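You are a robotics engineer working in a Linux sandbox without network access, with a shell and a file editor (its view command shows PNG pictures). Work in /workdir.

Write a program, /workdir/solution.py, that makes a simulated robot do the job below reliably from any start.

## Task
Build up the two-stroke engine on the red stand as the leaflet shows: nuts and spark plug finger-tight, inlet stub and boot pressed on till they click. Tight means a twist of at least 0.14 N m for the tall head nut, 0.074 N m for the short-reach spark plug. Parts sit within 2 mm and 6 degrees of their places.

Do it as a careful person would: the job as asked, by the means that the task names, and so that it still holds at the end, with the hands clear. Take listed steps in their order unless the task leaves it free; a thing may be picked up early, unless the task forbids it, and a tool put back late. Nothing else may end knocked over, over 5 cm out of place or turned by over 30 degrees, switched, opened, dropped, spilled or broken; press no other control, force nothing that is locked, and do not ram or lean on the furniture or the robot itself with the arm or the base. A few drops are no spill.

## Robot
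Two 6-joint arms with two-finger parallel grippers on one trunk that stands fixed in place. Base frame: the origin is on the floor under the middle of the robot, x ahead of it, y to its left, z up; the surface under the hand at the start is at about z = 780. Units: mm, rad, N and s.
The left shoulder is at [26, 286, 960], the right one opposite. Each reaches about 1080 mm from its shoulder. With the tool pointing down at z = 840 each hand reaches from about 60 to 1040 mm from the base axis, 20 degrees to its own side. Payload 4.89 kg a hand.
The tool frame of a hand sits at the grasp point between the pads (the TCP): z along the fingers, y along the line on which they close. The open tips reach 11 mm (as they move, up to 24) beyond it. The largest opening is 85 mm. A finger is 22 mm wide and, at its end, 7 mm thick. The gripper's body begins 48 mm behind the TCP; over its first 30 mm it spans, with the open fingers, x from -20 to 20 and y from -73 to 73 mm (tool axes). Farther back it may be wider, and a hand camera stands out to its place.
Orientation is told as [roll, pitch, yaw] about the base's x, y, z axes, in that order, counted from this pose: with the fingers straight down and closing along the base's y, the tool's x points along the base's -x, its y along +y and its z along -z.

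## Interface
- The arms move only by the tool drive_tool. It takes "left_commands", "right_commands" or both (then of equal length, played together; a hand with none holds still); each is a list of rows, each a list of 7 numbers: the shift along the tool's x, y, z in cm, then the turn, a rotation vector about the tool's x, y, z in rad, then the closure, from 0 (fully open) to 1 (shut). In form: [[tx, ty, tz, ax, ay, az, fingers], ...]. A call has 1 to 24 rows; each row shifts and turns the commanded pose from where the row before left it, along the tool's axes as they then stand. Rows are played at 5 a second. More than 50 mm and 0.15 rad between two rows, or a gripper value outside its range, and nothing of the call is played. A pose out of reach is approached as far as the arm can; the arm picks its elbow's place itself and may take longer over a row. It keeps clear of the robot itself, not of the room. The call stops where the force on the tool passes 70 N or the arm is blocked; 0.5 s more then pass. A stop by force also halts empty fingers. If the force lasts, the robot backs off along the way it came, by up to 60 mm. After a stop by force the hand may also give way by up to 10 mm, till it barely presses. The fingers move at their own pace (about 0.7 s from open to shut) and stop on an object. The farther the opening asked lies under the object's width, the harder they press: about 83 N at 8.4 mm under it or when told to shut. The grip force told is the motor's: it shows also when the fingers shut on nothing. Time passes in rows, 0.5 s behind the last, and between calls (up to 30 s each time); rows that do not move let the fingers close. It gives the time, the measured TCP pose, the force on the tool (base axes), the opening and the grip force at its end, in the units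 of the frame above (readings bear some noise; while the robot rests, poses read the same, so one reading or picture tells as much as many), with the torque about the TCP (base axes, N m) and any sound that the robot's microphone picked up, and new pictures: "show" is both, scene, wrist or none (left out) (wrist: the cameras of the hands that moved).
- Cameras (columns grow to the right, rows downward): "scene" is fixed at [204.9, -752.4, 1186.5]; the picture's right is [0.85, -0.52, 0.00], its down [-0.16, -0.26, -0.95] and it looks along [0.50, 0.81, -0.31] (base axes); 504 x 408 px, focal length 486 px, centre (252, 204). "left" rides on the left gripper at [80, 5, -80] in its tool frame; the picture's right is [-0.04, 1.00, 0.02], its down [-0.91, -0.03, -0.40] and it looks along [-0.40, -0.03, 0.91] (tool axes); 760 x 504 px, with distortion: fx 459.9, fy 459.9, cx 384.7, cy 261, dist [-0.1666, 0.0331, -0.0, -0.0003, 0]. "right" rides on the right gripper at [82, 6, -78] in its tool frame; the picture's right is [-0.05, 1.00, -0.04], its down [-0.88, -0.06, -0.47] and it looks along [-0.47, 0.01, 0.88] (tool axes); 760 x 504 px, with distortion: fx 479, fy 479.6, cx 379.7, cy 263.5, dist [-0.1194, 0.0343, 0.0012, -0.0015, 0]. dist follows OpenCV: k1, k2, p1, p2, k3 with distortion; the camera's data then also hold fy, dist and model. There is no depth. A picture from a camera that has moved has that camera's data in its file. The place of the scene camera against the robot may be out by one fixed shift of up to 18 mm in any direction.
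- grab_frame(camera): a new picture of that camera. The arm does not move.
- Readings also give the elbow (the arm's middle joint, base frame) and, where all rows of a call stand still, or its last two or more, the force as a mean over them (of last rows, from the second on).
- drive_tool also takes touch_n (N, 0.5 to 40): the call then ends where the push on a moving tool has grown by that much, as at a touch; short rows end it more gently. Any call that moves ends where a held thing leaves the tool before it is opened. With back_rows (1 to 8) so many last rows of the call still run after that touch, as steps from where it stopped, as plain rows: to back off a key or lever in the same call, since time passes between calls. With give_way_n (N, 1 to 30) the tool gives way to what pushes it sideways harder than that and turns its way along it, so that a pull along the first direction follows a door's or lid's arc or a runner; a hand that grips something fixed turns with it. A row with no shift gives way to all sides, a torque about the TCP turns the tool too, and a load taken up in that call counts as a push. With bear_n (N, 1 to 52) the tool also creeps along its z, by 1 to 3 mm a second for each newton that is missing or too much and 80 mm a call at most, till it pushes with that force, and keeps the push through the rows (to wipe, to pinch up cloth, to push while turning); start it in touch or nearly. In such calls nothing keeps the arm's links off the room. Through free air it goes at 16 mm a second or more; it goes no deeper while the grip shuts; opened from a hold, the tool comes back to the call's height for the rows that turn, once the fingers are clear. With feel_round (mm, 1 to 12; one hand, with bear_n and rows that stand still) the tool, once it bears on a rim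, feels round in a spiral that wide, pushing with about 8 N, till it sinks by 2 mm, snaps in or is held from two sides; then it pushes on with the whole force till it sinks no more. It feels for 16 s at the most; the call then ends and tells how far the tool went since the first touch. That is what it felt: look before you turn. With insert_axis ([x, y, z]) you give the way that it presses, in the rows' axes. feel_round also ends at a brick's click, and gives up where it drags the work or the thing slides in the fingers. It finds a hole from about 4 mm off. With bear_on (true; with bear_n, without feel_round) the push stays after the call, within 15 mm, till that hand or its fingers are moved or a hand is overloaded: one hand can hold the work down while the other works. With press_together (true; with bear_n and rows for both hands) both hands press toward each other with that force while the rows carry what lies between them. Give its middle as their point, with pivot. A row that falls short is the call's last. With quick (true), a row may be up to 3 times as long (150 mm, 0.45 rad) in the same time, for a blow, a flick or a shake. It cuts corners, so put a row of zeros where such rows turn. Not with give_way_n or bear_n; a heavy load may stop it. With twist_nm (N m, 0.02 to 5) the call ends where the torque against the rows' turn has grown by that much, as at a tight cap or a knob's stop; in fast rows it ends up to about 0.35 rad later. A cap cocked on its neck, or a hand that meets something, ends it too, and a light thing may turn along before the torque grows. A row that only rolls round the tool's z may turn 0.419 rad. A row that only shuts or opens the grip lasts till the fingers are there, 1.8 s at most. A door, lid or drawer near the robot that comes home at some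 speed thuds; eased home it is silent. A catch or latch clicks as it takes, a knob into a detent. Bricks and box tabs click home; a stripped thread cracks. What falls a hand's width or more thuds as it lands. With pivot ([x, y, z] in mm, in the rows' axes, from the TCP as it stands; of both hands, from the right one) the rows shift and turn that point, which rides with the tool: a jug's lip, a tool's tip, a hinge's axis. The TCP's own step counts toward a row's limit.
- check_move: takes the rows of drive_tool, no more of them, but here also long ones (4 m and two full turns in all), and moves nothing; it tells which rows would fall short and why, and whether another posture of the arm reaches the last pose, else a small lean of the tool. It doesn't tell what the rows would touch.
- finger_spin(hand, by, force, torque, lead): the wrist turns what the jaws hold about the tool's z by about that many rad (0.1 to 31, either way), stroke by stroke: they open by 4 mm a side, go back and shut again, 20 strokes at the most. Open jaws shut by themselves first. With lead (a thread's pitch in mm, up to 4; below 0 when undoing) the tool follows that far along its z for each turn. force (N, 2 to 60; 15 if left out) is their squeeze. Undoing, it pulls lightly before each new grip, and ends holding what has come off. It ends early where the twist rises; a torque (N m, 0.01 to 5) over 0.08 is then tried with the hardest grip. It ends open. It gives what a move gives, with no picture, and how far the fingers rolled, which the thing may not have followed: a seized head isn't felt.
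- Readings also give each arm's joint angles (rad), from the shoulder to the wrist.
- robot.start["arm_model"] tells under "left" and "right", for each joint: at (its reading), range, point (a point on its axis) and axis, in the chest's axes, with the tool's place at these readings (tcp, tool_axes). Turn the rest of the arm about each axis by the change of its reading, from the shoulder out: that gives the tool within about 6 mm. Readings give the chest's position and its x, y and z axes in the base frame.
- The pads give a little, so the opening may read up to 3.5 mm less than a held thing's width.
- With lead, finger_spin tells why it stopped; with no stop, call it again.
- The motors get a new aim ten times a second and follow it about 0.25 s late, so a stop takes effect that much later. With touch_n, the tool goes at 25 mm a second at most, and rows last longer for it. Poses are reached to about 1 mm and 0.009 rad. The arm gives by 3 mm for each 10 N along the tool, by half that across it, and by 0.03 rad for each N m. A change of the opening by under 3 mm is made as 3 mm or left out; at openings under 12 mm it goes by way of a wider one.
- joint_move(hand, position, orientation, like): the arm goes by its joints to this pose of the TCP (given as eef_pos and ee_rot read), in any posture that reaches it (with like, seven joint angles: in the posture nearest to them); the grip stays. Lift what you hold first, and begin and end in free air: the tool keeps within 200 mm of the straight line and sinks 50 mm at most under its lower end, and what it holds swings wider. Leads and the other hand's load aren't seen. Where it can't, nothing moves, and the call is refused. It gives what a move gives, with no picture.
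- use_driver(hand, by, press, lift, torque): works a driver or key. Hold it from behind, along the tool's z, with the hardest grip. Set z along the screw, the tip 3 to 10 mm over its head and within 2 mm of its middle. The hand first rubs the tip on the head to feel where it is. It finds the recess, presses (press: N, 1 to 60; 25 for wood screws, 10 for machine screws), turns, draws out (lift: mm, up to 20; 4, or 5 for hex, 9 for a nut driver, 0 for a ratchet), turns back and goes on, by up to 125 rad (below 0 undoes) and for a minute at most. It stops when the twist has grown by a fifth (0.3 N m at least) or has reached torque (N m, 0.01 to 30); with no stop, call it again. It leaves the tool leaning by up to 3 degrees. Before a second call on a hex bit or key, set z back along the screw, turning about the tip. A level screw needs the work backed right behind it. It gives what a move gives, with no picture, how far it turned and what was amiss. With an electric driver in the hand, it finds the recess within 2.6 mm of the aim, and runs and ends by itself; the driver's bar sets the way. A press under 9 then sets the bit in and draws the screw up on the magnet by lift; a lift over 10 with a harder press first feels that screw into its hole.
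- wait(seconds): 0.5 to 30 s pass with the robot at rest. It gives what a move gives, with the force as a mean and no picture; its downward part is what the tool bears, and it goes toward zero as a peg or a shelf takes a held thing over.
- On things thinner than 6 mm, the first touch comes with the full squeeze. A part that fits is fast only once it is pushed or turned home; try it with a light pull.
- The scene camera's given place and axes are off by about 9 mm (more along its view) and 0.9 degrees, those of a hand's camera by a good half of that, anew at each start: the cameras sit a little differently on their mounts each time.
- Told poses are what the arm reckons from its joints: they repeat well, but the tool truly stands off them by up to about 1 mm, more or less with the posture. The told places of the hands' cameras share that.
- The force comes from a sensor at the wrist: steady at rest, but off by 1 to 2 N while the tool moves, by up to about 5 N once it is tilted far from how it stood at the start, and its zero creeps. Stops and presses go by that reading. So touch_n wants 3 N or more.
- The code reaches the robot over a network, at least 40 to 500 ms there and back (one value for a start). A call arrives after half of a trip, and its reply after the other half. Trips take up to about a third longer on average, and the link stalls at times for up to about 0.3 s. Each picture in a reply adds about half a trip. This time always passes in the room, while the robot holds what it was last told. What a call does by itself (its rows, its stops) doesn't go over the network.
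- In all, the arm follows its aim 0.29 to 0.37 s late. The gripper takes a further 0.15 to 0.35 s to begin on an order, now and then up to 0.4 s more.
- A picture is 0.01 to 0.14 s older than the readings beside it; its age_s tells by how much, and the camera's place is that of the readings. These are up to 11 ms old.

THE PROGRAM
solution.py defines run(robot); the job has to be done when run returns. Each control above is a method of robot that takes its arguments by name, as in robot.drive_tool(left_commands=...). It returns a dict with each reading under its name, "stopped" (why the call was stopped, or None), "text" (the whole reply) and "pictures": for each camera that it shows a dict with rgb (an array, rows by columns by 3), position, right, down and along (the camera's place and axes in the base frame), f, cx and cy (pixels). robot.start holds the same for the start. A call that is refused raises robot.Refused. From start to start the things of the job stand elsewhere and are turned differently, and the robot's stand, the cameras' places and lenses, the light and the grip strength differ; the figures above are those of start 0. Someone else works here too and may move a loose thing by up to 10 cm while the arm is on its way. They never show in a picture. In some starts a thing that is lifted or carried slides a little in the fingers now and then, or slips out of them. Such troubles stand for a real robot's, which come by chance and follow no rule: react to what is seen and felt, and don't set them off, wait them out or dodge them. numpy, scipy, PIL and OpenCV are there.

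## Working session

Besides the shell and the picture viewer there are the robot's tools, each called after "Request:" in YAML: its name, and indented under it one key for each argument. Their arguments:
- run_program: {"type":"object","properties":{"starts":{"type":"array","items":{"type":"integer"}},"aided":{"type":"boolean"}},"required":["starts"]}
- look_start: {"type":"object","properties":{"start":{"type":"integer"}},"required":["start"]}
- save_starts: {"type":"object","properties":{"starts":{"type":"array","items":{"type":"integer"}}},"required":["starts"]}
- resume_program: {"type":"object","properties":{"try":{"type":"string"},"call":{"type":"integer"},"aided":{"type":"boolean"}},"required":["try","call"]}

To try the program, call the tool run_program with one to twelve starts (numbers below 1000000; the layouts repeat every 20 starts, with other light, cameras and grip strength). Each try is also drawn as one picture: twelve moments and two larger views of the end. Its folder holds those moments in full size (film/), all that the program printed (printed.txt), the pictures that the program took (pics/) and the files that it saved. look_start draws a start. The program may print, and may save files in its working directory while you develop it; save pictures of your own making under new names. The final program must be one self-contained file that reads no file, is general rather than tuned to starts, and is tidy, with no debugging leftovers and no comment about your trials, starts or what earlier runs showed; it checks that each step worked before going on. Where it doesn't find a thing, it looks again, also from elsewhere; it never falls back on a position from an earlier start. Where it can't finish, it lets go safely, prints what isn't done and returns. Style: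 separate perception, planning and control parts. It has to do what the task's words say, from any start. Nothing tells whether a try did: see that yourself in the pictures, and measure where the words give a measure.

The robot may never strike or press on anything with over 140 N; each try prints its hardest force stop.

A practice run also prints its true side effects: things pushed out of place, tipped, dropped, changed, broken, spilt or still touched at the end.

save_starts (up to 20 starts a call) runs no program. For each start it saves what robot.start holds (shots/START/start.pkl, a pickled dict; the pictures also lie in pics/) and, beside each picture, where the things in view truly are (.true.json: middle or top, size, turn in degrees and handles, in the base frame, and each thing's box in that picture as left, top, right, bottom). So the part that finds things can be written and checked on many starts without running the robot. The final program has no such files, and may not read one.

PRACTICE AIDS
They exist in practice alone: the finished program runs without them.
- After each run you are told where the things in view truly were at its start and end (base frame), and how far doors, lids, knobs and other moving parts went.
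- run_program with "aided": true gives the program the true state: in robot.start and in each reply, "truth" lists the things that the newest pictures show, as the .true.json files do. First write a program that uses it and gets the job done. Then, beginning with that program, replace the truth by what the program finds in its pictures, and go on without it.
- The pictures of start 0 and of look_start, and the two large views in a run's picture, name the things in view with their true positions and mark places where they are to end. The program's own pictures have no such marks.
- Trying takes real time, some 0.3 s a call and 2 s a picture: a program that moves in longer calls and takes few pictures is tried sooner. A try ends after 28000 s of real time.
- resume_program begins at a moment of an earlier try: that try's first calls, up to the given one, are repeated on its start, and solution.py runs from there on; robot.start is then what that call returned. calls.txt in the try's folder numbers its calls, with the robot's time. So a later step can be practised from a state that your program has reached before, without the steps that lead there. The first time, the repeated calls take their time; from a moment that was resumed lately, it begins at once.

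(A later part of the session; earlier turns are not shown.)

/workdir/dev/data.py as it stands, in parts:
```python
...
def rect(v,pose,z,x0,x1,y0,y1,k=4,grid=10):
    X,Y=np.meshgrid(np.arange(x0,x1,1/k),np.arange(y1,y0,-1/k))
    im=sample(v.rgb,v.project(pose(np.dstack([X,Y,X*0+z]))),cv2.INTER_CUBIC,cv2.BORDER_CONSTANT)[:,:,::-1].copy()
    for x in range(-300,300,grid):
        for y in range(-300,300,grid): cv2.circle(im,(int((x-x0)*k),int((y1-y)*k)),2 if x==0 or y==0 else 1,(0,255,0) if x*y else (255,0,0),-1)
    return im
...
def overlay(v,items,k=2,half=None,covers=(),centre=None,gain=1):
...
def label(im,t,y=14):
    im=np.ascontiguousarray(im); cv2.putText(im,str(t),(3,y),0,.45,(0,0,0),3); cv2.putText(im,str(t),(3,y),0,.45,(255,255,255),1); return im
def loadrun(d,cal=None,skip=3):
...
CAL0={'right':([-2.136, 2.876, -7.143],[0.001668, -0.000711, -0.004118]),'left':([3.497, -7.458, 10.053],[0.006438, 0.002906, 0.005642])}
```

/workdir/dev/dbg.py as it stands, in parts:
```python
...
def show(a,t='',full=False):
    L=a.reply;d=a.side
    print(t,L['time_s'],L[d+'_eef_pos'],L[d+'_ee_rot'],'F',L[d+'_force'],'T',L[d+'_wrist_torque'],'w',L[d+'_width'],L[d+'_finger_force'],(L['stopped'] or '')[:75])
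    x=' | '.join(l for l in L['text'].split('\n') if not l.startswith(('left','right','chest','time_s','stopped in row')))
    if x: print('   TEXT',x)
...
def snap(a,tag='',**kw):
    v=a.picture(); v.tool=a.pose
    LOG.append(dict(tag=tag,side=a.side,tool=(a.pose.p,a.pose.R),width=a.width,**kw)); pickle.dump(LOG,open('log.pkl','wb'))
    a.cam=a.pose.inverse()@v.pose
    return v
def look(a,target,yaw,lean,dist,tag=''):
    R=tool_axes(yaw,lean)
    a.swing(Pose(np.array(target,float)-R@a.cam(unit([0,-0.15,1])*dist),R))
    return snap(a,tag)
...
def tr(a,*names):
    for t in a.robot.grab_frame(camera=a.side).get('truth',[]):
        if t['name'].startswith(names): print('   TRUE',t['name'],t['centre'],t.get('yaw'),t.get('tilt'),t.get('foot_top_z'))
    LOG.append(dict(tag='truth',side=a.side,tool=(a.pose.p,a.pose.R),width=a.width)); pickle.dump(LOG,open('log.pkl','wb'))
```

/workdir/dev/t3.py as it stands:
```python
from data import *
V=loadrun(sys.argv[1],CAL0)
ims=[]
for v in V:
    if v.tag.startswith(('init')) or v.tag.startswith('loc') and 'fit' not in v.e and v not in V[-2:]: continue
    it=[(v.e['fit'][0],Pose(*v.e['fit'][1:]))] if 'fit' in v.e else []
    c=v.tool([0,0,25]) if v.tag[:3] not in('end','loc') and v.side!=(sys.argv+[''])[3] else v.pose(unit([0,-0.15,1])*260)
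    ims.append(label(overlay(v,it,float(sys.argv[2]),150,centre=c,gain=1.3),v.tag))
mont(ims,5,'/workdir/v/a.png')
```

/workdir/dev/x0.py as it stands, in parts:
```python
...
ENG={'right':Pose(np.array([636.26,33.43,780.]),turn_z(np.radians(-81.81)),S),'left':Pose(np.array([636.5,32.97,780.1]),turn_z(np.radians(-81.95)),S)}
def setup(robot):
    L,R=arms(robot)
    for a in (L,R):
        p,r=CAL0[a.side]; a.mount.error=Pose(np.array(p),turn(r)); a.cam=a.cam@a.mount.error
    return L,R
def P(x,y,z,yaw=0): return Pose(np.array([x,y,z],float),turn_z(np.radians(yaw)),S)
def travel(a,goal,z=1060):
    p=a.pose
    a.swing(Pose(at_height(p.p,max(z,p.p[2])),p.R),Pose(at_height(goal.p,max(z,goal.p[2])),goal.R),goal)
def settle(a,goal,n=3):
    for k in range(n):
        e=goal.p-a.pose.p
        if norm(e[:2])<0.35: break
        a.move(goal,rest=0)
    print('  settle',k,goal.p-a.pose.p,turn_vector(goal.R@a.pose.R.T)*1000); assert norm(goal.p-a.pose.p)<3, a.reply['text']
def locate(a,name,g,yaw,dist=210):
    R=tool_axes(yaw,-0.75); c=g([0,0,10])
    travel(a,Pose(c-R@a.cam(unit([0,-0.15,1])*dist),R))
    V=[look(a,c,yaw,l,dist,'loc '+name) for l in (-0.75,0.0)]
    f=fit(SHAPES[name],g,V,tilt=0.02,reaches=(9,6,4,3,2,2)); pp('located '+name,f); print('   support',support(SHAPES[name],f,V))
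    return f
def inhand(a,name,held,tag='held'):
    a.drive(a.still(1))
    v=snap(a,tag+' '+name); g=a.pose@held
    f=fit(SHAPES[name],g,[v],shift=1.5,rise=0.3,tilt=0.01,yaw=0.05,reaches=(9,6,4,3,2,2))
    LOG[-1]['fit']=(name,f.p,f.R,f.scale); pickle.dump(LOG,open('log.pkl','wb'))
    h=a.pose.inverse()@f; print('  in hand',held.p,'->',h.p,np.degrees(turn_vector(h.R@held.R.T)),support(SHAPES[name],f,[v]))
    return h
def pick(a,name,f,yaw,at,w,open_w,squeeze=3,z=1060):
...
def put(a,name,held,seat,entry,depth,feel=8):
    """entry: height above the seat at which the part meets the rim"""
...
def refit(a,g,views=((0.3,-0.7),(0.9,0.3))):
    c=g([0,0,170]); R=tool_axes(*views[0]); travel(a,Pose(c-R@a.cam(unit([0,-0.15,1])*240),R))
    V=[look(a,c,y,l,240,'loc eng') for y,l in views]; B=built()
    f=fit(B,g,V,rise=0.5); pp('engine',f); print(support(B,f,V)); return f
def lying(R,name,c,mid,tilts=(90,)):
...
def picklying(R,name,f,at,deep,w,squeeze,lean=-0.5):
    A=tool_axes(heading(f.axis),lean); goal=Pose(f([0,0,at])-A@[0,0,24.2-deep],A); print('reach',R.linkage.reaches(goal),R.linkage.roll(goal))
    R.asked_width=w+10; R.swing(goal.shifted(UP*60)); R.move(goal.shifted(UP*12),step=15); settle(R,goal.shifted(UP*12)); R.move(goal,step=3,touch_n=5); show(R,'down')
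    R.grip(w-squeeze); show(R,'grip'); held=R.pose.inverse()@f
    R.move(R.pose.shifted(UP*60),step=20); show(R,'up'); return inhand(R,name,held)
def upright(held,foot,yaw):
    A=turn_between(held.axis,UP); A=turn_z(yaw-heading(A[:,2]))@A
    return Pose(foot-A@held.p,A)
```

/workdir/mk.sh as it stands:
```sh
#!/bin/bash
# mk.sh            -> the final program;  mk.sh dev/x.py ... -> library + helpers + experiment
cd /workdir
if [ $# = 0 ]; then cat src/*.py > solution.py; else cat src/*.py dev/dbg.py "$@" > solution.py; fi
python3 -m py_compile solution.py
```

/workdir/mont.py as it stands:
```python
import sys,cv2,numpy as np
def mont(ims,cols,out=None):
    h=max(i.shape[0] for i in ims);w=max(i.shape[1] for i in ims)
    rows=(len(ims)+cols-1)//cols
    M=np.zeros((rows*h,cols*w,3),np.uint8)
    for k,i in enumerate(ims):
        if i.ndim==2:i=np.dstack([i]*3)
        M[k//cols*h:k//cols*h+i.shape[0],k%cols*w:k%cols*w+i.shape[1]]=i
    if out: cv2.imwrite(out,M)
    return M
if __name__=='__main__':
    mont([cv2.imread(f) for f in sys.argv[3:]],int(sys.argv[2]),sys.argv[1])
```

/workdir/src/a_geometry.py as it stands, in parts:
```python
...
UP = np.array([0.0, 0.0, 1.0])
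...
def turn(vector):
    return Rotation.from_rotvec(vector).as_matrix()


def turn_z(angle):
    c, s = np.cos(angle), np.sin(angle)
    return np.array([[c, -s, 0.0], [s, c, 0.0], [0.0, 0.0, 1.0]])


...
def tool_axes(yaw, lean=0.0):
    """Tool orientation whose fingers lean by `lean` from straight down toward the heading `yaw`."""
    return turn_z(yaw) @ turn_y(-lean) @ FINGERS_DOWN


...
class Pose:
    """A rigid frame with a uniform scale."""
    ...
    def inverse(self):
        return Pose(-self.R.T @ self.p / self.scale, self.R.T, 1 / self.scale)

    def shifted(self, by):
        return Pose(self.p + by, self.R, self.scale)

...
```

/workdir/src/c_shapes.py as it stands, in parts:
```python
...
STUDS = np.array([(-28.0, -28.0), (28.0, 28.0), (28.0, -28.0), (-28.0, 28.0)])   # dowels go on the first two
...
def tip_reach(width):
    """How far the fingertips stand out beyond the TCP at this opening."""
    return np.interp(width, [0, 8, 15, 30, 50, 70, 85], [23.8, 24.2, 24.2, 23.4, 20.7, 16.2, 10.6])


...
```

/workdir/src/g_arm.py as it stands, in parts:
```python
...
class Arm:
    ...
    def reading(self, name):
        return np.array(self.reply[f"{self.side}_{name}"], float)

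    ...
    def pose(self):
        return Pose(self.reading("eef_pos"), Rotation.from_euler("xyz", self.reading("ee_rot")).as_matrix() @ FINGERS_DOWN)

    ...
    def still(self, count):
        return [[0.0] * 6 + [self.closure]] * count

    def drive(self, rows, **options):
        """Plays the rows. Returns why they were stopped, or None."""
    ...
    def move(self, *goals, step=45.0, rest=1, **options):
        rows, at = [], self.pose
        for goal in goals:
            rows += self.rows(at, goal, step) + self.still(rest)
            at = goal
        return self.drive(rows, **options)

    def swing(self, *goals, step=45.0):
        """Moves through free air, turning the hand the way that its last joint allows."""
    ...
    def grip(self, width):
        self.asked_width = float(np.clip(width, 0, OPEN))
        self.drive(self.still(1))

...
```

Request:
resume_program:
  try: "013_start0"
  call: 363
  aided: true

```text
start 0: the program ran to its end; ended at 764 s after 20 calls; force stops 0; side effects: the hand isn't clear of te nut4; picture: runs/014_start0/film.png
truly, at the start (base frame, mm): reed valve block middle [718.0, -296.0, 807.0], turned 49.0 degrees; green base gasket middle [505.0, 196.0, 805.0], turned -84.0 degrees; finned cylinder barrel middle [694.0, 203.0, 827.0], turned 115.0 degrees; copper head gasket middle [492.0, 323.0, 805.0], turned -73.0 degrees; cylinder head middle [610.0, 332.0, 812.0], turned -160.0 degrees; hollow dowel middle [523.0, -208.0, 795.0], turned -127.0 degrees; head washer middle [541.0, -138.0, 798.0], turned 108.0 degrees; hollow dowel middle [731.0, -113.0, 795.0], turned -176.0 degrees; head washer middle [544.0, -180.0, 798.0], turned 67.0 degrees; head washer middle [547.0, -222.0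, 798.0], turned 98.0 degrees; head washer middle [549.0, -262.0, 798.0], turned 91.0 degrees; rubber inlet stub middle [614.0, -338.0, 795.0], turned 27.0 degrees; tall head nut middle [668.0, -314.0, 794.0], turned -6.0 degrees; tall head nut middle [607.0, -119.0, 795.0], turned -170.0 degrees; tall head nut middle [754.0, -249.0, 795.0], turned -152.0 degrees; tall head nut middle [665.0, -173.0, 795.0], turned -114.0 degrees
truly, at the end (base frame, mm): 
grip 739.4 [639.7, 27.9, 992.6] [0.024, -0.037, 0.485] F [-8.4, -30.0, -5.7] T [1.91, -0.94, 1.17] w 11.7 24.3 
bear 741.2 [639.8, 27.9, 992.4] [0.023, -0.038, 0.487] F [-8.9, -30.5, 5.1] T [1.76, -0.76, 1.2] w 11.7 24.3 
back 742.4 [645.3, 27.0, 992.2] [0.024, -0.023, 0.707] F [3.5, -2.3, 1.8] T [-0.1, -0.15, 0.01] w 11.7 24.8 stopped in row 3 (right hand): the torque grew by the amount asked; the com
back 743.6 [645.1, 26.9, 992.2] [0.012, -0.026, 0.96] F [-1.0, -1.0, 0.2] T [-0.04, -0.15, 0.12] w 11.7 24.5 stopped in row 4 (right hand): the torque grew by the amount asked; the com
back 744.6 [645.3, 28.1, 992.2] [0.005, -0.026, 1.11] F [1.0, 0.9, 0.3] T [0.28, 0.13, 0.12] w 11.2 24.2 stopped in row 3 (right hand): the torque grew by the amount asked; the com
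fwd 746.6 [645.9, 27.1, 992.0] [0.023, -0.021, 0.302] F [1.1, 2.1, 0.2] T [-0.15, -0.28, 0.02] w 11.2 24.7 
fwd 748.0 [645.2, 26.2, 991.9] [0.035, -0.012, -0.164] F [-1.3, -1.3, 0.7] T [-0.07, -0.02, 0.01] w 11.7 25.8 stopped in row 5 (right hand): the torque grew by the amount asked; the com
fwd 748.9 [645.3, 26.0, 991.9] [0.042, -0.011, -0.183] F [-0.8, -0.7, 0.1] T [-0.08, -0.05, 0.04] w 11.7 26.4 stopped in row 2 (right hand): the torque grew by the amount asked; the com
fwd 749.8 [645.3, 26.1, 991.9] [0.035, -0.01, -0.19] F [-0.7, -0.9, 0.6] T [0.02, -0.1, 0.06] w 11.7 25.5 stopped in row 2 (right hand): the torque grew by the amount asked; the com
fwd 750.7 [645.3, 26.1, 991.9] [0.038, -0.011, -0.209] F [-0.7, -0.2, 0.0] T [-0.05, -0.08, 0.01] w 11.7 25.7 stopped in row 2 (right hand): the torque grew by the amount asked; the com
fwd 751.5 [645.2, 25.9, 991.8] [0.045, -0.01, -0.218] F [-1.6, -0.9, 0.4] T [-0.07, -0.04, 0.01] w 11.7 26.5 stopped in row 2 (right hand): the torque grew by the amount asked; the com
spin 763.9 [645.4, 26.0, 991.6] [0.03, -0.012, -0.222] F [-0.3, -1.3, -0.6] T [0.14, -0.12, 0.08] w 17.7 0.1 the twist at the wrist rose to the torque asked for
   TEXT fingers rolled: 0.0 | strokes: 2 | stopped: the twist at the wrist rose to the torque asked for
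```

```bash
cd /workdir/dev; python3 t3.py 014_start0 1.7 left
```

```text
(no output)
```

View /workdir/v/a.png

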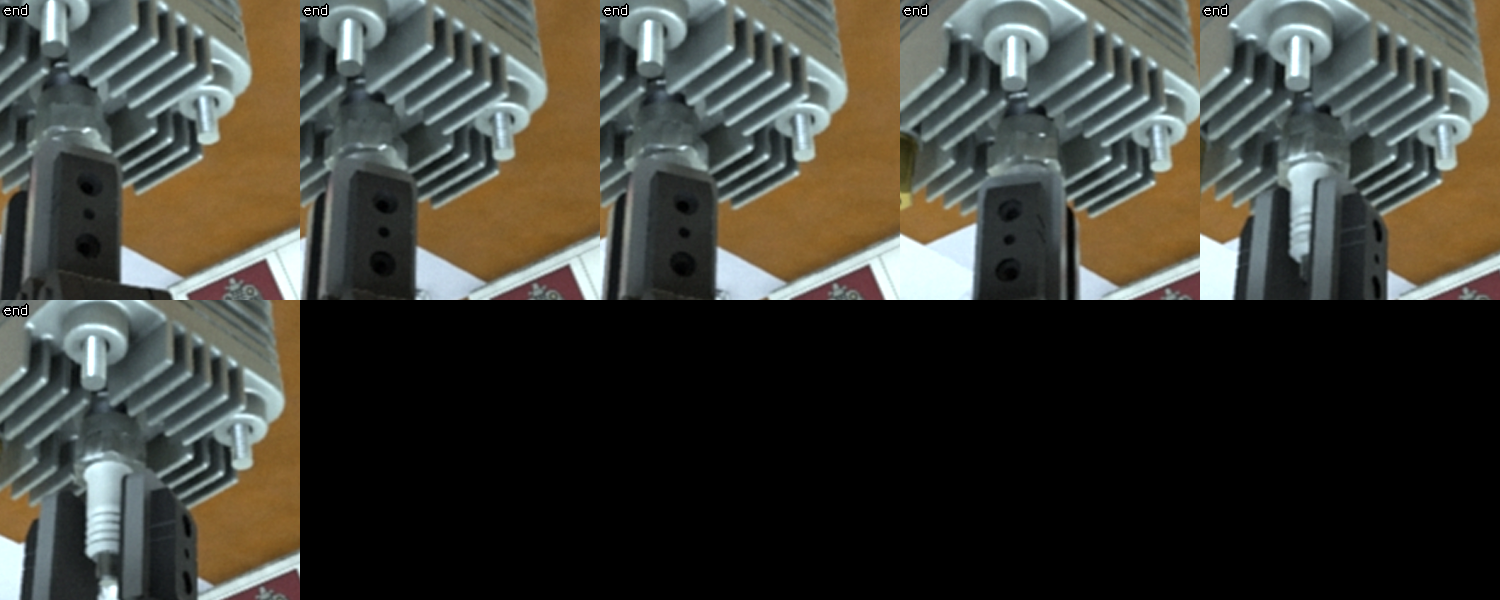

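```bash
cd /workdir && cat > dev/x2.py <<'E'
def run(robot):
    L,R=setup(robot); E=P(639.9,35.5,780,-82.7)
    look(L,E([0,0,185]),-1.5,0.8,400,'end')
    for k in range(3):
        R.reply=robot.finger_spin(hand='right',by=31,force=15,torque=0.15,lead=1.25); show(R,'spin'); snap(R,'spun')
        if R.reply['stopped']: break
    print({k:v for k,v in R.reply.items() if not k.startswith(('left','chest','text'))})
    roll=lambda a,n,dz=0:[[0,0,dz/n/10,0,0,a/n,R.closure]]*n
    R.asked_width=R.width; R.drive(roll(-R.linkage.roll(R.pose),8)); R.grip(3); R.drive(R.still(3)); show(R,'grip')
    for k in range(6):
        R.drive(roll(0.02,1)+R.still(2)); show(R,'fwd')
        if abs(R.reading('wrist_torque')[2])>0.3: break
    R.grip(20); R.move(R.pose.shifted(UP*70),step=20)
    # second nut with own strokes
    E=refit(R,E)
    f=locate(R,'washer',P(541,-182,797),0.1)
    held=pick(R,'washer',f,0.1,[0,0,-2],15*S,24,3)
    seat=Pose(E([*STUDS[0],176]),turn_z(0),S)
    held,h=put(R,'washer',held,seat,14*S,3)
    R.grip(22); R.move(R.pose.shifted(UP*60),step=20)
    f=lying(R,'nut',np.array([665,-316,794.5]),10,(93,))
    held=picklying(R,'nut',f,13.5,1,13,6)
    foot=E([*STUDS[0],190]); goal=upright(held,foot+UP*4,0.3)
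    travel(R,goal.shifted(UP*40),1090); R.move(goal,step=8); settle(R,goal); show(R,'over'); snap(R,'over')
    h=lambda:print('  off',(R.pose@held).p-foot)
    R.move(R.pose.shifted(-UP*14),step=1,touch_n=4,rest=0); show(R,'touch'); h(); snap(R,'touch')
    R.grip(22); snap(R,'open'); R.move(R.pose.shifted(-R.pose.axis*40+UP*10),step=10)
    top=Pose(E([*STUDS[0],190+4])+UP*24.2,tool_axes(0.45+2.7))
    travel(R,top.shifted(UP*45),1090); settle(R,top.shifted(UP*45)); R.move(top,step=3,touch_n=4); settle(R,top); show(R,'around')
    for k in range(11):
        R.grip(9.5); show(R,'grip')
        s=R.drive(roll(5.236,13,0.7),twist_nm=0.12); show(R,'stroke')
        if s: break
        R.grip(19); R.drive(roll(-5.236,13))
    R.drive(R.still(3)); show(R,'rest')
    R.grip(19); R.reply=robot.finger_spin(hand='right',by=31,force=15,torque=0.25,lead=1.0); show(R,'spin'); snap(R,'spun')
    R.asked_width=R.width; R.drive(roll(-1.047*round(R.linkage.roll(R.pose)/1.047),8)); R.grip(3); R.drive(R.still(3)); show(R,'grip')
    for k in range(10):
        R.drive(roll(0.02,1)+R.still(2)); show(R,'fwd')
        if abs(R.reading('wrist_torque')[2])>0.45: break
    R.grip(20); R.move(R.pose.shifted(UP*70),step=20); E=refit(R,E)
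E
./mk.sh dev/x0.py dev/x2.py
```

```text
(no output)
```

Request:
resume_program:
  try: "013_start0"
  call: 363
  aided: true

```text
start 0: the program ran to its end; ended at 1055 s after 116 calls; force stops 0; side effects: none; picture: runs/015_start0/film.png
truly, at the start (base frame, mm): reed valve block middle [718.0, -296.0, 807.0], turned 49.0 degrees; green base gasket middle [505.0, 196.0, 805.0], turned -84.0 degrees; finned cylinder barrel middle [694.0, 203.0, 827.0], turned 115.0 degrees; copper head gasket middle [492.0, 323.0, 805.0], turned -73.0 degrees; cylinder head middle [610.0, 332.0, 812.0], turned -160.0 degrees; hollow dowel middle [523.0, -208.0, 795.0], turned -127.0 degrees; head washer middle [541.0, -138.0, 798.0], turned 108.0 degrees; hollow dowel middle [731.0, -113.0, 795.0], turned -176.0 degrees; head washer middle [544.0, -180.0, 798.0], turned 67.0 degrees; head washer middle [547.0, -222.0, 798.0], turned 98.0 degrees; head washer middle [549.0, -262.0, 798.0], turned 91.0 degrees; rubber inlet stub middle [614.0, -338.0, 795.0], turned 27.0 degrees; tall head nut middle [668.0, -314.0, 794.0], turned -6.0 degrees; tall head nut middle [607.0, -119.0, 795.0], turned -170.0 degrees; tall head nut middle [754.0, -249.0, 795.0], turned -152.0 degrees; tall head nut middle [665.0, -173.0, 795.0], turned -114.0 degrees
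truly, at the end (base frame, mm): 
5, -0.14, 0.02] w 11.2 14.8 
stroke 981.5 [609.7, 58.7, 982.8] [-0.002, 0.0, -2.086] F [-1.3, 2.9, 2.5] T [0.13, -0.06, 0.03] w 11.2 14.9 
grip 988.1 [610.1, 58.2, 981.8] [0.0, -0.002, -3.131] F [-0.8, -0.2, 0.1] T [0.04, -0.1, 0.02] w 11.2 36.9 
stroke 991.8 [610.1, 58.9, 981.0] [-0.002, 0.0, -2.089] F [-1.5, 4.2, 0.5] T [-0.02, -0.1, 0.03] w 11.2 36.7 
grip 998.0 [610.2, 58.2, 981.2] [0.002, 0.0, -3.13] F [-1.3, 2.2, 0.4] T [0.12, -0.18, 0.03] w 11.2 15.5 
stroke 1001.7 [609.9, 58.7, 980.4] [-0.002, 0.002, -2.091] F [-3.4, 0.6, 3.0] T [0.09, -0.08, 0.03] w 11.2 14.6 
grip 1008.1 [610.5, 58.1, 979.8] [0.001, 0.004, -3.128] F [-1.1, -0.1, 0.4] T [0.01, -0.16, 0.01] w 11.2 36.2 
stroke 1010.1 [609.0, 57.4, 979.3] [0.0, 0.007, 0.89] F [-0.8, -0.2, 1.0] T [-0.03, -0.04, -0.07] w 11.2 36.2 stopped in row 7 (right hand): the torque grew by the amount asked; the com
rest 1011.5 [609.0, 57.4, 979.3] [0.0, 0.005, 0.91] F [0.5, -0.9, 0.5] T [0.12, -0.01, -0.01] w 11.2 36.2 
spin 1027.5 [609.4, 57.2, 979.4] [0.0, 0.005, 1.391] F [-1.2, -0.1, 0.1] T [0.02, -0.16, 0.02] w 17.9 0.0 the twist at the wrist rose to the torque asked for
   TEXT fingers rolled: 0.436 | strokes: 2 | stopped: the twist at the wrist rose to the torque asked for
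grip 1032.6 [609.2, 57.9, 979.4] [0.002, 0.005, 0.342] F [-2.5, 4.4, 0.4] T [0.02, -0.23, 0.07] w 11.2 65.6 
fwd 1033.9 [609.0, 57.8, 979.4] [0.0, 0.003, 0.332] F [-4.4, 3.2, 0.3] T [-0.22, -0.24, 0.18] w 11.2 65.7 
fwd 1035.2 [609.0, 57.7, 979.4] [0.003, 0.005, 0.309] F [-4.6, 1.5, 1.2] T [0.32, 0.06, 0.15] w 11.2 65.7 
fwd 1036.5 [609.0, 57.8, 979.4] [0.0, 0.002, 0.29] F [-1.9, 1.9, 0.7] T [0.03, 0.29, 0.19] w 11.2 65.5 
fwd 1037.8 [609.0, 57.7, 979.4] [0.004, 0.003, 0.267] F [-5.3, 3.0, 0.5] T [0.1, -0.22, 0.29] w 11.7 65.9 
fwd 1039.2 [609.0, 57.8, 979.3] [0.001, 0.001, 0.253] F [-1.6, 6.1, 0.2] T [-0.05, -0.22, 0.29] w 11.7 65.5 
fwd 1040.5 [609.0, 57.8, 979.3] [0.002, 0.005, 0.232] F [-3.4, 1.2, 0.3] T [0.27, -0.08, 0.21] w 11.7 65.4 
fwd 1041.8 [609.0, 57.8, 979.3] [-0.002, 0.004, 0.213] F [-3.1, 5.5, 0.2] T [0.05, -0.12, 0.33] w 11.7 66.3 
fwd 1043.1 [609.0, 57.8, 979.3] [0.0, 0.003, 0.194] F [-0.9, 5.7, 0.0] T [0.0, -0.2, 0.29] w 11.7 65.6 
fwd 1044.5 [609.0, 57.8, 979.3] [0.0, 0.005, 0.173] F [-1.8, 4.4, -0.1] T [0.28, -0.35, 0.23] w 11.2 66.0 
fwd 1045.8 [608.9, 57.8, 979.3] [0.0, 0.002, 0.154] F [-1.5, 5.6, 0.2] T [0.04, -0.28, 0.29] w 11.7 66.1 
engine [639.6   34.85 779.59] yaw -82.61 tilt 0.00 s 0.9450
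0.5310156815794935
```

```bash
cd /workdir && head -42 runs/015_start0/printed.txt | sed 's/the force on the tool changed.*//' | cut -c1-530
```

```text
spin 803.2 [639.8, 36.3, 994.0] [-0.002, 0.002, -2.152] F [-0.8, -0.5, 0.2] T [0.08, -0.11, 0.03] w 17.7 0.3 
   TEXT fingers rolled: 18.326 | strokes: 7
spin 850.9 [639.8, 35.8, 992.5] [0.009, 0.011, 0.171] F [-0.5, -0.4, 0.2] T [0.05, -0.08, 0.02] w 17.7 0.6 the twist at the wrist rose to the torque asked for
   TEXT fingers rolled: 7.627 | strokes: 5 | stopped: the twist at the wrist rose to the torque asked for
{'stopped': 'the twist at the wrist rose to the torque asked for', 'time_s': 850.9, 'right_eef_pos': [639.8, 35.8, 992.5], 'right_ee_rot': [0.009, 0.011, 0.171], 'right_force': [-0.5, -0.4, 0.2], 'right_mean force': [-0.53, -0.22, 0.12], 'right_wrist_torque': [0.05, -0.08, 0.02], 'right_width': 17.7, 'right_finger_force': 0.6, 'right_joint angles': [0.48, 0.606, 0.0, 1.157, 1.754, 1.56, 0.309], 'right_elbow': [270.9, -302.0, 1309.9], 'fingers rolled': 7.627, 'strokes': 5, 'truth': [], 'pictures': {}}
grip 856.2 [639.8, 35.9, 992.6] [0.009, 0.011, 0.482] F [-1.0, 0.0, 0.3] T [-0.04, -0.17, 0.03] w 11.7 63.1 
fwd 857.5 [639.8, 35.9, 992.6] [0.009, 0.011, 0.471] F [-0.8, -0.1, 0.4] T [-0.03, -0.15, 0.23] w 11.7 63.0 
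fwd 858.8 [639.9, 35.9, 992.6] [0.009, 0.009, 0.458] F [-0.6, -0.4, 0.9] T [0.0, -0.18, 0.47] w 11.7 63.2 
engine [639.64  35.38 780.12] yaw -82.82 tilt 0.00 s 0.9450
0.5398528464043789
located washer [ 540.26 -182.97  796.8 ] yaw -0.00 tilt 0.01 s 0.9450
   support 0.7997924835842115
  settle 0 [ 0.16  0.13 -0.29] [-5.17  1.51  5.99]
down 879.8 [540.1, -183.5, 818.4] [-0.006, -0.002, 0.101] F [-0.3, -0.3, 0.6] T [0.04, -0.04, 0.02] w 23.9 0.0 
grip 881.1 [540.1, -183.6, 818.5] [-0.006, -0.002, 0.099] F [-0.6, -0.1, 1.1] T [0.01, -0.08, 0.02] w 14.0 16.4 
up 884.0 [540.1, -182.7, 1060.0] [-0.006, -0.002, 0.099] F [-1.0, -0.1, -0.1] T [0.0, -0.16, 0.01] w 14.0 15.6 
  in hand [-0.17  0.74 21.7 ] -> [-0.45  0.18 21.69] [ 0.01 -0.03  0.  ] 0.6205657129812825
  settle 0 [ 0.    0.32 -0.24] [ 0.64  3.62 -1.99]
  in hand [-0.45  0.18 21.69] -> [-0.91 -0.13 21.67] [ 0.01 -0.02  0.  ] 0.6043365483897878
touch 892.2 [609.6, 58.1, 978.2] [-0.007, -0.005, 0.101] F [-1.6, 0.1, 0.9] T [0.04, -0.11, 0.03] w 14.0 16.3 
  off seat [ 0.56 -0.4  10.1 ]
0.56 [ 664.49 -307.09  794.87] [ 0.04 -0.99 -0.09]
0.55 [ 664.54 -307.09  794.92] [ 0.04 -0.99 -0.1 ]
0.54 [ 664.45 -307.09  794.93] [ 0.05 -0.99 -0.09]
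0.54 [ 664.44 -307.19  794.52] [ 0.05 -1.   -0.06]
reach True 1.2208592969954601
  settle 0 [ 0.27  0.   -0.02] [-6.08  1.45 -8.69]
down 910.9 [665.4, -330.7, 814.3] [-0.003, 0.497, -1.527] F [-1.6, -0.1, 0.5] T [-0.01, -0.19, -0.11] w 22.1 0.1 
grip 912.4 [665.3, -330.7, 814.3] [-0.004, 0.498, -1.536] F [-1.7, 0.1, 0.0] T [-0.01, -0.19, -0.12] w 13.3 47.9 
up 913.9 [665.6, -331.0, 874.5] [-0.004, 0.498, -1.536] F [-2.0, 0.2, -0.3] T [-0.03, -0.22, -0.17] w 13.3 48.1 
  in hand [11.47  0.13 28.35] -> [11.28  0.16 28.26] [-0.28  0.03  0.52] 0.447355027713777
  settle 0 [0.2  0.24 0.52] [ 5.18 -3.12 -0.47]
over 925.1 [589.4, 51.6, 984.7] [-0.014, -1.159, 0.314] F [-0.5, 1.4, 1.7] T [-0.22, 0.13, -0.2] w 13.3 48.1 
touch 927.8 [589.4, 52.2, 976.7] [-0.015, -1.159, 0.316] F [0.0, 1.5, 2.4] T [-0.22, 0.19, -0.14] w 13.3 47.6 stopped in row 10 (right hand): 
  off [-0.27  0.27 -4.62]
  settle 2 [-0.62  0.22  0.05] [-4.99 -2.03  2.82]
  settle 1 [-0.02  0.22  0.35] [ 5.01 -0.95 -2.19]
around 947.1 [610.1, 58.1, 987.3] [0.005, -0.001, -3.131] F [-0.6, 0.0, 0.6] T [-0.01, -0.1, 0.02] w 21.6 0.0 
grip 948.4 [610.1, 58.5, 987.3] [0.003, -0.001, -3.131] F [-0.6, 1.2, 0.2] T [0.03, -0.06, 0.01] w 12.5 17.2 
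stroke 952.4 [609.4, 57.8, 986.5] [-0.004, -0.004, -2.087] F [-2.1, -0.1, 3.5] T [0.08, -0.09, 0.0] w 11.7 36.1 
grip 958.4 [609.8, 58.3, 986.2] [0.002, 0.0, -3.131] F [-0.9, 1.7, 0.0] T [0.11, -0.09, 0.03] w 11.2 14.3 
stroke 961.7 [609.8, 58.7, 985.4] [-0.002, -0.002, -2.088] F [-3.2, 1.6, 2.5] T [0.04, -0.09, 0.03] w 11.2 14.3 
```

```bash
cd /workdir
grep -n " 104[4-9]\.[0-9] s" runs/015_start0/calls.txt
cat > dev/x2.py <<'E'
def run(robot):
    L,R=setup(robot); E=P(639.6,34.9,780,-82.6)
    roll=lambda a,n,dz=0:[[0,0,dz/n/10,0,0,a/n,R.closure]]*n
    R.grip(0)
    for k in range(26):
        R.drive(roll(0.1,3)+R.still(2)); r=R.reply; print(r['right_eef_pos'],r['right_ee_rot'][2],r['right_mean force'],r['right_wrist_torque'],r['right_width'],'heard' in r['text'] and r['text'][-40:])
        if abs(R.reading('wrist_torque')[2])>1.2: break
    R.grip(20); R.move(R.pose.shifted(UP*70),step=20)
    look(R,E([0,0,180]),0.14,0.95,230,'end'); look(R,E([0,0,100]),0.14,0.85,230,'end')
E
./mk.sh dev/x0.py dev/x2.py
```

```text
471:471 1044.5 s drive_tool
472:472 1045.8 s drive_tool
473:473 1047.7 s drive_tool
474:474 1049.4 s drive_tool
```

Request:
resume_program:
  try: "015_start0"
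  call: 472
  aided: true

```text
start 0: the program ran to its end; ended at 1103 s after 36 calls; force stops 0; side effects: none; picture: runs/016_start0/film.png
truly, at the start (base frame, mm): reed valve block middle [718.0, -296.0, 807.0], turned 49.0 degrees; green base gasket middle [505.0, 196.0, 805.0], turned -84.0 degrees; finned cylinder barrel middle [694.0, 203.0, 827.0], turned 115.0 degrees; copper head gasket middle [492.0, 323.0, 805.0], turned -73.0 degrees; cylinder head middle [610.0, 332.0, 812.0], turned -160.0 degrees; hollow dowel middle [523.0, -208.0, 795.0], turned -127.0 degrees; head washer middle [541.0, -138.0, 798.0], turned 108.0 degrees; hollow dowel middle [731.0, -113.0, 795.0], turned -176.0 degrees; head washer middle [544.0, -180.0, 798.0], turned 67.0 degrees; head washer middle [547.0, -222.0, 798.0], turned 98.0 degrees; head washer middle [549.0, -262.0, 798.0], turned 91.0 degrees; rubber inlet stub middle [614.0, -338.0, 795.0], turned 27.0 degrees; tall head nut middle [668.0, -314.0, 794.0], turned -6.0 degrees; tall head nut middle [607.0, -119.0, 795.0], turned -170.0 degrees; tall head nut middle [754.0, -249.0, 795.0], turned -152.0 degrees; tall head nut middle [665.0, -173.0, 795.0], turned -114.0 degrees
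truly, at the end (base frame, mm): 
[608.8, 58.2, 979.5] 0.053 [-1.76, 4.87, 0.39] [-0.02, 0.24, 0.25] 11.7 False
[608.9, 58.2, 979.5] -0.044 [-2.42, 4.19, 0.28] [0.17, -0.02, 0.3] 11.7 False
[608.9, 58.3, 979.5] -0.145 [-2.17, 4.44, 0.22] [0.32, -0.37, 0.38] 11.7 False
[608.9, 58.3, 979.5] -0.243 [-1.58, 5.1, 0.3] [0.03, -0.04, 0.41] 11.7 False
[608.9, 58.4, 979.5] -0.342 [-2.1, 4.7, 0.17] [0.18, 0.23, 0.52] 11.7 False
[608.9, 58.5, 979.5] -0.445 [-2.33, 4.49, 0.27] [0.15, -0.53, 0.42] 11.7 False
[609.0, 58.4, 979.5] -0.545 [-1.95, 4.61, 0.4] [0.09, -0.13, 0.46] 12.0 False
[609.2, 58.3, 979.5] -0.642 [-2.42, 4.08, 0.08] [0.26, 0.16, 0.45] 12.5 False
[609.6, 58.1, 979.4] -0.743 [0.14, 3.73, 0.26] [0.17, -0.28, 0.43] 12.5 False
[609.7, 58.0, 979.3] -0.839 [-0.17, 3.34, 0.36] [-0.04, 0.19, 0.44] 12.7 False
[609.8, 57.8, 979.3] -0.945 [0.61, 3.28, 0.25] [-0.1, -0.23, 0.44] 12.7 False
[609.8, 57.4, 979.5] -1.047 [0.57, 3.35, 0.23] [0.26, -0.4, 0.35] 13.3 False
[609.9, 57.1, 979.5] -1.148 [0.33, -0.54, 0.31] [0.06, -0.21, 0.43] 13.3 False
[609.7, 57.5, 979.4] -1.248 [-0.82, 0.12, 0.59] [-0.04, -0.21, 0.3] 12.7 False
[609.6, 57.2, 979.4] -1.355 [-0.83, 0.03, 0.26] [-0.19, 0.07, 0.13] 12.7 False
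[609.6, 57.2, 979.4] -1.456 [-1.15, -0.5, 0.27] [0.31, -0.07, -0.03] 12.5 False
[609.5, 57.2, 979.4] -1.557 [-1.47, -0.12, 0.32] [0.2, -0.37, -0.01] 11.7 False
[609.4, 57.3, 979.4] -1.648 [-0.87, -0.27, 0.38] [-0.15, -0.16, 0.28] 11.2 False
[609.4, 57.4, 979.4] -1.742 [-0.71, -0.01, 0.36] [0.3, 0.27, 0.34] 12.0 False
[609.4, 57.6, 979.4] -1.848 [-0.46, -0.24, 0.24] [0.14, -0.25, 0.56] 12.0 False
[609.4, 57.7, 979.3] -1.943 [-0.6, -0.24, 0.57] [-0.16, -0.49, 0.48] 12.5 False
[609.3, 57.4, 979.2] -2.044 [-0.93, -0.78, 0.44] [-0.04, 0.1, 0.44] 12.7 False
[609.3, 57.6, 979.2] -2.145 [-0.57, -0.02, 0.51] [0.39, 0.17, 0.28] 12.7 False
[609.3, 57.7, 979.1] -2.244 [-0.67, -0.35, 0.3] [0.27, 0.03, 0.4] 13.3 False
[609.2, 57.6, 979.1] -2.351 [-1.01, 0.72, 0.18] [-0.35, -0.35, 0.17] 12.7 False
[609.1, 57.5, 979.1] -2.45 [-3.18, 0.83, 0.17] [-0.15, -0.41, 0.2] 12.7 False
```

```bash
cd /workdir/dev; cat > t4.py <<'E'
from data import *
V=loadrun('016_start0',CAL0)
E=Pose(np.array([639.6,34.9,780]),turn_z(np.radians(-82.6)),.945)
F=E@Pose(np.array([0,-28,0.]),turn([np.pi/2,0,0]))
mont([rect(V[-2],F,0,-50,50,150,230,6),rect(V[-1],F,13,-50,100,60,180,4)],2,'/workdir/v/a.png')
E
python3 t4.py
```

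```text
(no output)
```

View /workdir/v/a.png

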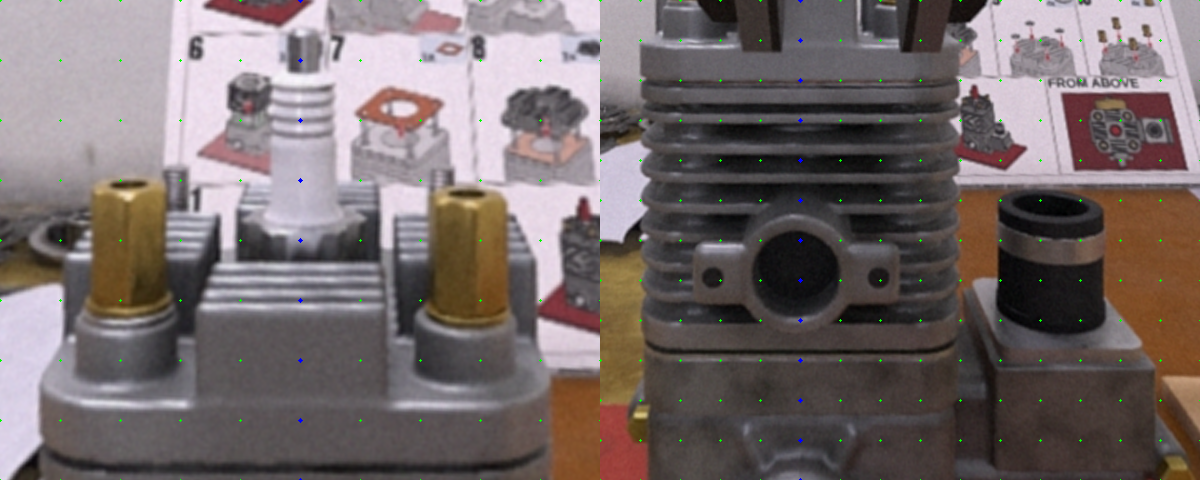

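```bash
cd /workdir/dev; cat > t4.py <<'E'
from data import *
E=Pose(np.array([639.6,35.1,780]),turn_z(np.radians(-82.6)),.945)
ims=[]
V=loadrun('011_start0',CAL0); V=[v for v in V if v.side=='right' and v.tag in('over washer','released','truth')]
V+=[v for v in loadrun('012_start0',CAL0) if v.tag in('loc eng',)]
for v in V: ims.append(label(overlay(v,[],4 if v.tag[0] in'or' else 6,150,centre=E([28,-28,180])),v.tag))
W=loadrun('015_start0',CAL0)
for v in [w for w in W if w.tag in('over washer','open')]+W[-1:]: ims.append(label(overlay(v,[],4,150,centre=E([-28,-28,180])),v.tag))
v=loadrun('016_start0',CAL0)[-2]
for x in (-28,28): ims.append(overlay(v,[],6,150,centre=E([x,-28,180]),gain=1.6))
mont(ims,5,'/workdir/v/a.png')
E
python3 t4.py
```

```text
(no output)
```

View /workdir/v/a.png

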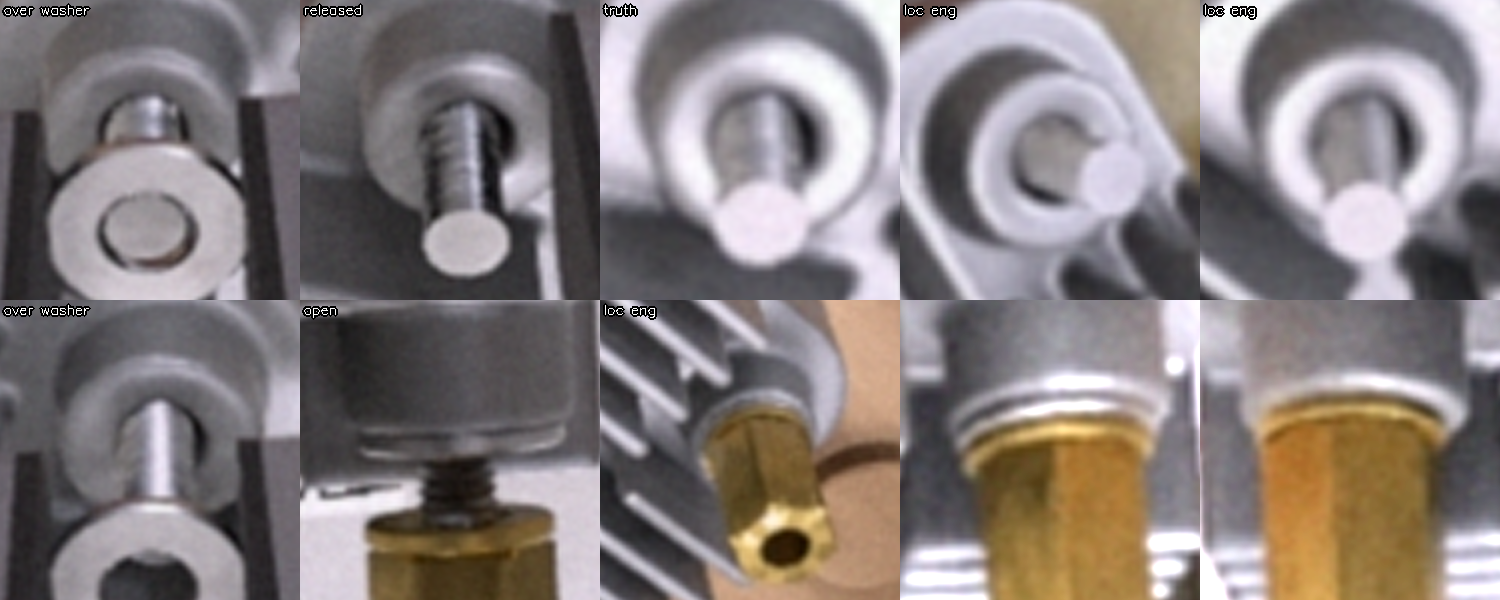

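```bash
cd /workdir
cat > dev/x2.py <<'E'
def run(robot):
    L,R=setup(robot); E=ENG['left']
    travel(R,Pose(np.array([480,-380,1100.]),tool_axes(0)),1100)
    f=locate(L,'base gasket',P(505,196,804,-84),0)
    look(L,f.p,0,0.45,200,'end'); look(L,f.p,-1.5,0.45,200,'end')
    w=76*S; goal=Pose(f([0,0,-4])+UP*tip_reach(w),tool_axes(f.yaw+np.pi/2))
    L.asked_width=80; L.swing(goal.shifted(UP*60)); L.move(goal.shifted(UP*6),step=15); settle(L,goal.shifted(UP*6)); L.move(goal,step=3,touch_n=5); settle(L,goal)
    for d in (1,0.6,0.3,0,-0.2,-0.4,-0.6,-0.8,-1,-1.2,-1.4,-1.6):
        L.grip(w+d); a=(L.width,L.reply['left_finger_force']); L.drive(L.still(3)); print(round(w+d,1),a,L.width,L.reply['left_finger_force'])
        if L.reply['left_finger_force']>1.0: break
        L.grip(w+d+5)
    held=L.pose.inverse()@f
    L.move(goal.shifted(UP*40),step=10); show(L,'up'); held=inhand(L,'base gasket',held)
    L.swing(Pose(goal.p+[0,0,200],tool_axes(1.5)),goal.shifted(UP*40)); show(L,'back'); held=inhand(L,'base gasket',held)
    g=f@held.inverse(); L.move(g.shifted(UP*4),step=10); settle(L,g.shifted(UP*4)); L.move(g,step=2,touch_n=3); L.grip(80); snap(L,'released')
    for d in np.arange(0,-2.1,-0.15):
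        L.grip(w+d); print(round(w+d,2),L.width,L.reply['left_finger_force']); L.grip(w+d+5)
    snap(L,'released'); L.move(goal.shifted(UP*150),step=20); tr(L,'green')
E
./mk.sh dev/x0.py dev/x2.py
```

```text
(no output)
```

Request:
resume_program:
  try: "009_start0"
  call: 103
  aided: true

```text
start 0: the program ran to its end; ended at 257 s after 79 calls; force stops 0; side effects: none; picture: runs/017_start0/film.png
truly, at the start (base frame, mm): reed valve block middle [718.0, -296.0, 807.0], turned 49.0 degrees; green base gasket middle [505.0, 196.0, 805.0], turned -84.0 degrees; finned cylinder barrel middle [694.0, 203.0, 827.0], turned 115.0 degrees; copper head gasket middle [492.0, 323.0, 805.0], turned -73.0 degrees; cylinder head middle [610.0, 332.0, 812.0], turned -160.0 degrees; hollow dowel middle [523.0, -208.0, 795.0], turned -127.0 degrees; head washer middle [541.0, -138.0, 798.0], turned 108.0 degrees; hollow dowel middle [731.0, -113.0, 795.0], turned -176.0 degrees; head washer middle [544.0, -180.0, 798.0], turned 67.0 degrees; head washer middle [547.0, -222.0, 798.0], turned 98.0 degrees; head washer middle [549.0, -262.0, 798.0], turned 91.0 degrees; rubber inlet stub middle [614.0, -338.0, 795.0], turned 27.0 degrees; tall head nut middle [668.0, -314.0, 794.0], turned -6.0 degrees; tall head nut middle [607.0, -119.0, 795.0], turned -170.0 degrees; tall head nut middle [754.0, -249.0, 795.0], turned -152.0 degrees; tall head nut middle [665.0, -173.0, 795.0], turned -114.0 degrees
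truly, at the end (base frame, mm): reed valve block middle [647.0, -36.0, 851.0], turned 98.0 degrees; green base gasket middle [505.0, 196.0, 805.0], turned -85.0 degrees; finned cylinder barrel middle [694.0, 204.0, 827.0], turned 115.0 degrees; copper head gasket middle [492.0, 323.0, 805.0], turned -73.0 degrees; cylinder head middle [610.0, 332.0, 812.0], turned -160.0 degrees; hollow dowel middle [607.0, 56.0, 871.0], turned 155.0 degrees; head washer middle [538.0, -140.0, 798.0], turned 108.0 degrees; head washer middle [541.0, -182.0, 798.0], turned 68.0 degrees; head washer middle [545.0, -224.0, 798.0], turned 99.0 degrees; head washer middle [547.0, -264.0, 798.0], turned 91.0 degrees; rubber inlet stub middle [647.0, -36.0, 874.0], turned 35.0 degrees; tall head nut middle [665.0, -316.0, 794.0], turned -5.0 degrees; tall head nut middle [604.0, -121.0, 795.0], turned -169.0 degrees; tall head nut middle [751.0, -250.0, 795.0], turned -152.0 degrees; tall head nut middle [662.0, -175.0, 795.0], turned -114.0 degrees; short-reach spark plug middle [553.0, -324.0, 798.0], turned 48.0 degrees
located base gasket [505.11 195.39 804.82] yaw -84.53 tilt 0.16 s 0.9450
   support 0.8036547462791909
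  settle 0 [ 0.    0.19 -0.33] [ 2.69  3.28 -4.58]
  settle 1 [ 0.1   0.29 -0.53] [ 0.28 -2.99  3.41]
72.8 (73.3, 0.0) 73.3 0.1
72.4 (72.3, 0.1) 72.3 0.0
72.1 (72.3, 0.0) 72.3 0.1
71.8 (72.3, 0.0) 72.3 0.1
71.6 (72.3, 0.0) 72.3 0.0
71.4 (71.5, 3.2) 71.5 2.0
up 199.5 [504.8, 195.4, 856.7] [0.0, 0.002, 0.101] F [-0.4, 0.3, 0.0] T [-0.04, -0.05, -0.03] w 71.5 2.7 
  in hand [ 0.3  -0.58 11.98] -> [ 0.93 -0.02 12.03] [-0.01 -0.01  0.08] 0.6162116819378383
back 207.1 [505.2, 194.9, 856.3] [0.002, -0.004, 0.092] F [-0.5, 0.1, 0.2] T [-0.03, -0.06, -0.02] w 71.5 2.8 
  in hand [ 0.93 -0.02 12.03] -> [ 1.04 -0.18 12.27] [-0.01  0.08  0.01] 0.6151577137990646
  settle 2 [ 0.25 -0.43 -0.3 ] [-2.91  5.49  0.65]
71.82 72.3 0.1
71.67 72.0 1.9
71.52 72.0 0.0
71.37 72.0 0.1
71.22 72.0 0.0
71.07 71.5 6.6
70.92 71.5 1.2
70.77 71.5 7.2
70.62 71.5 8.1
70.47 71.5 7.7
70.32 71.5 8.5
70.17 71.5 23.7
70.02 71.5 24.0
69.87 71.5 24.7
69.72 71.5 24.5
   TRUE green base gasket [505.0, 196.0, 805.0] -85.0 0 [804.0, 806.0]
```

```bash
cd /workdir/dev; python3 t3.py 017_start0 0.7
```

```text
(no output)
```

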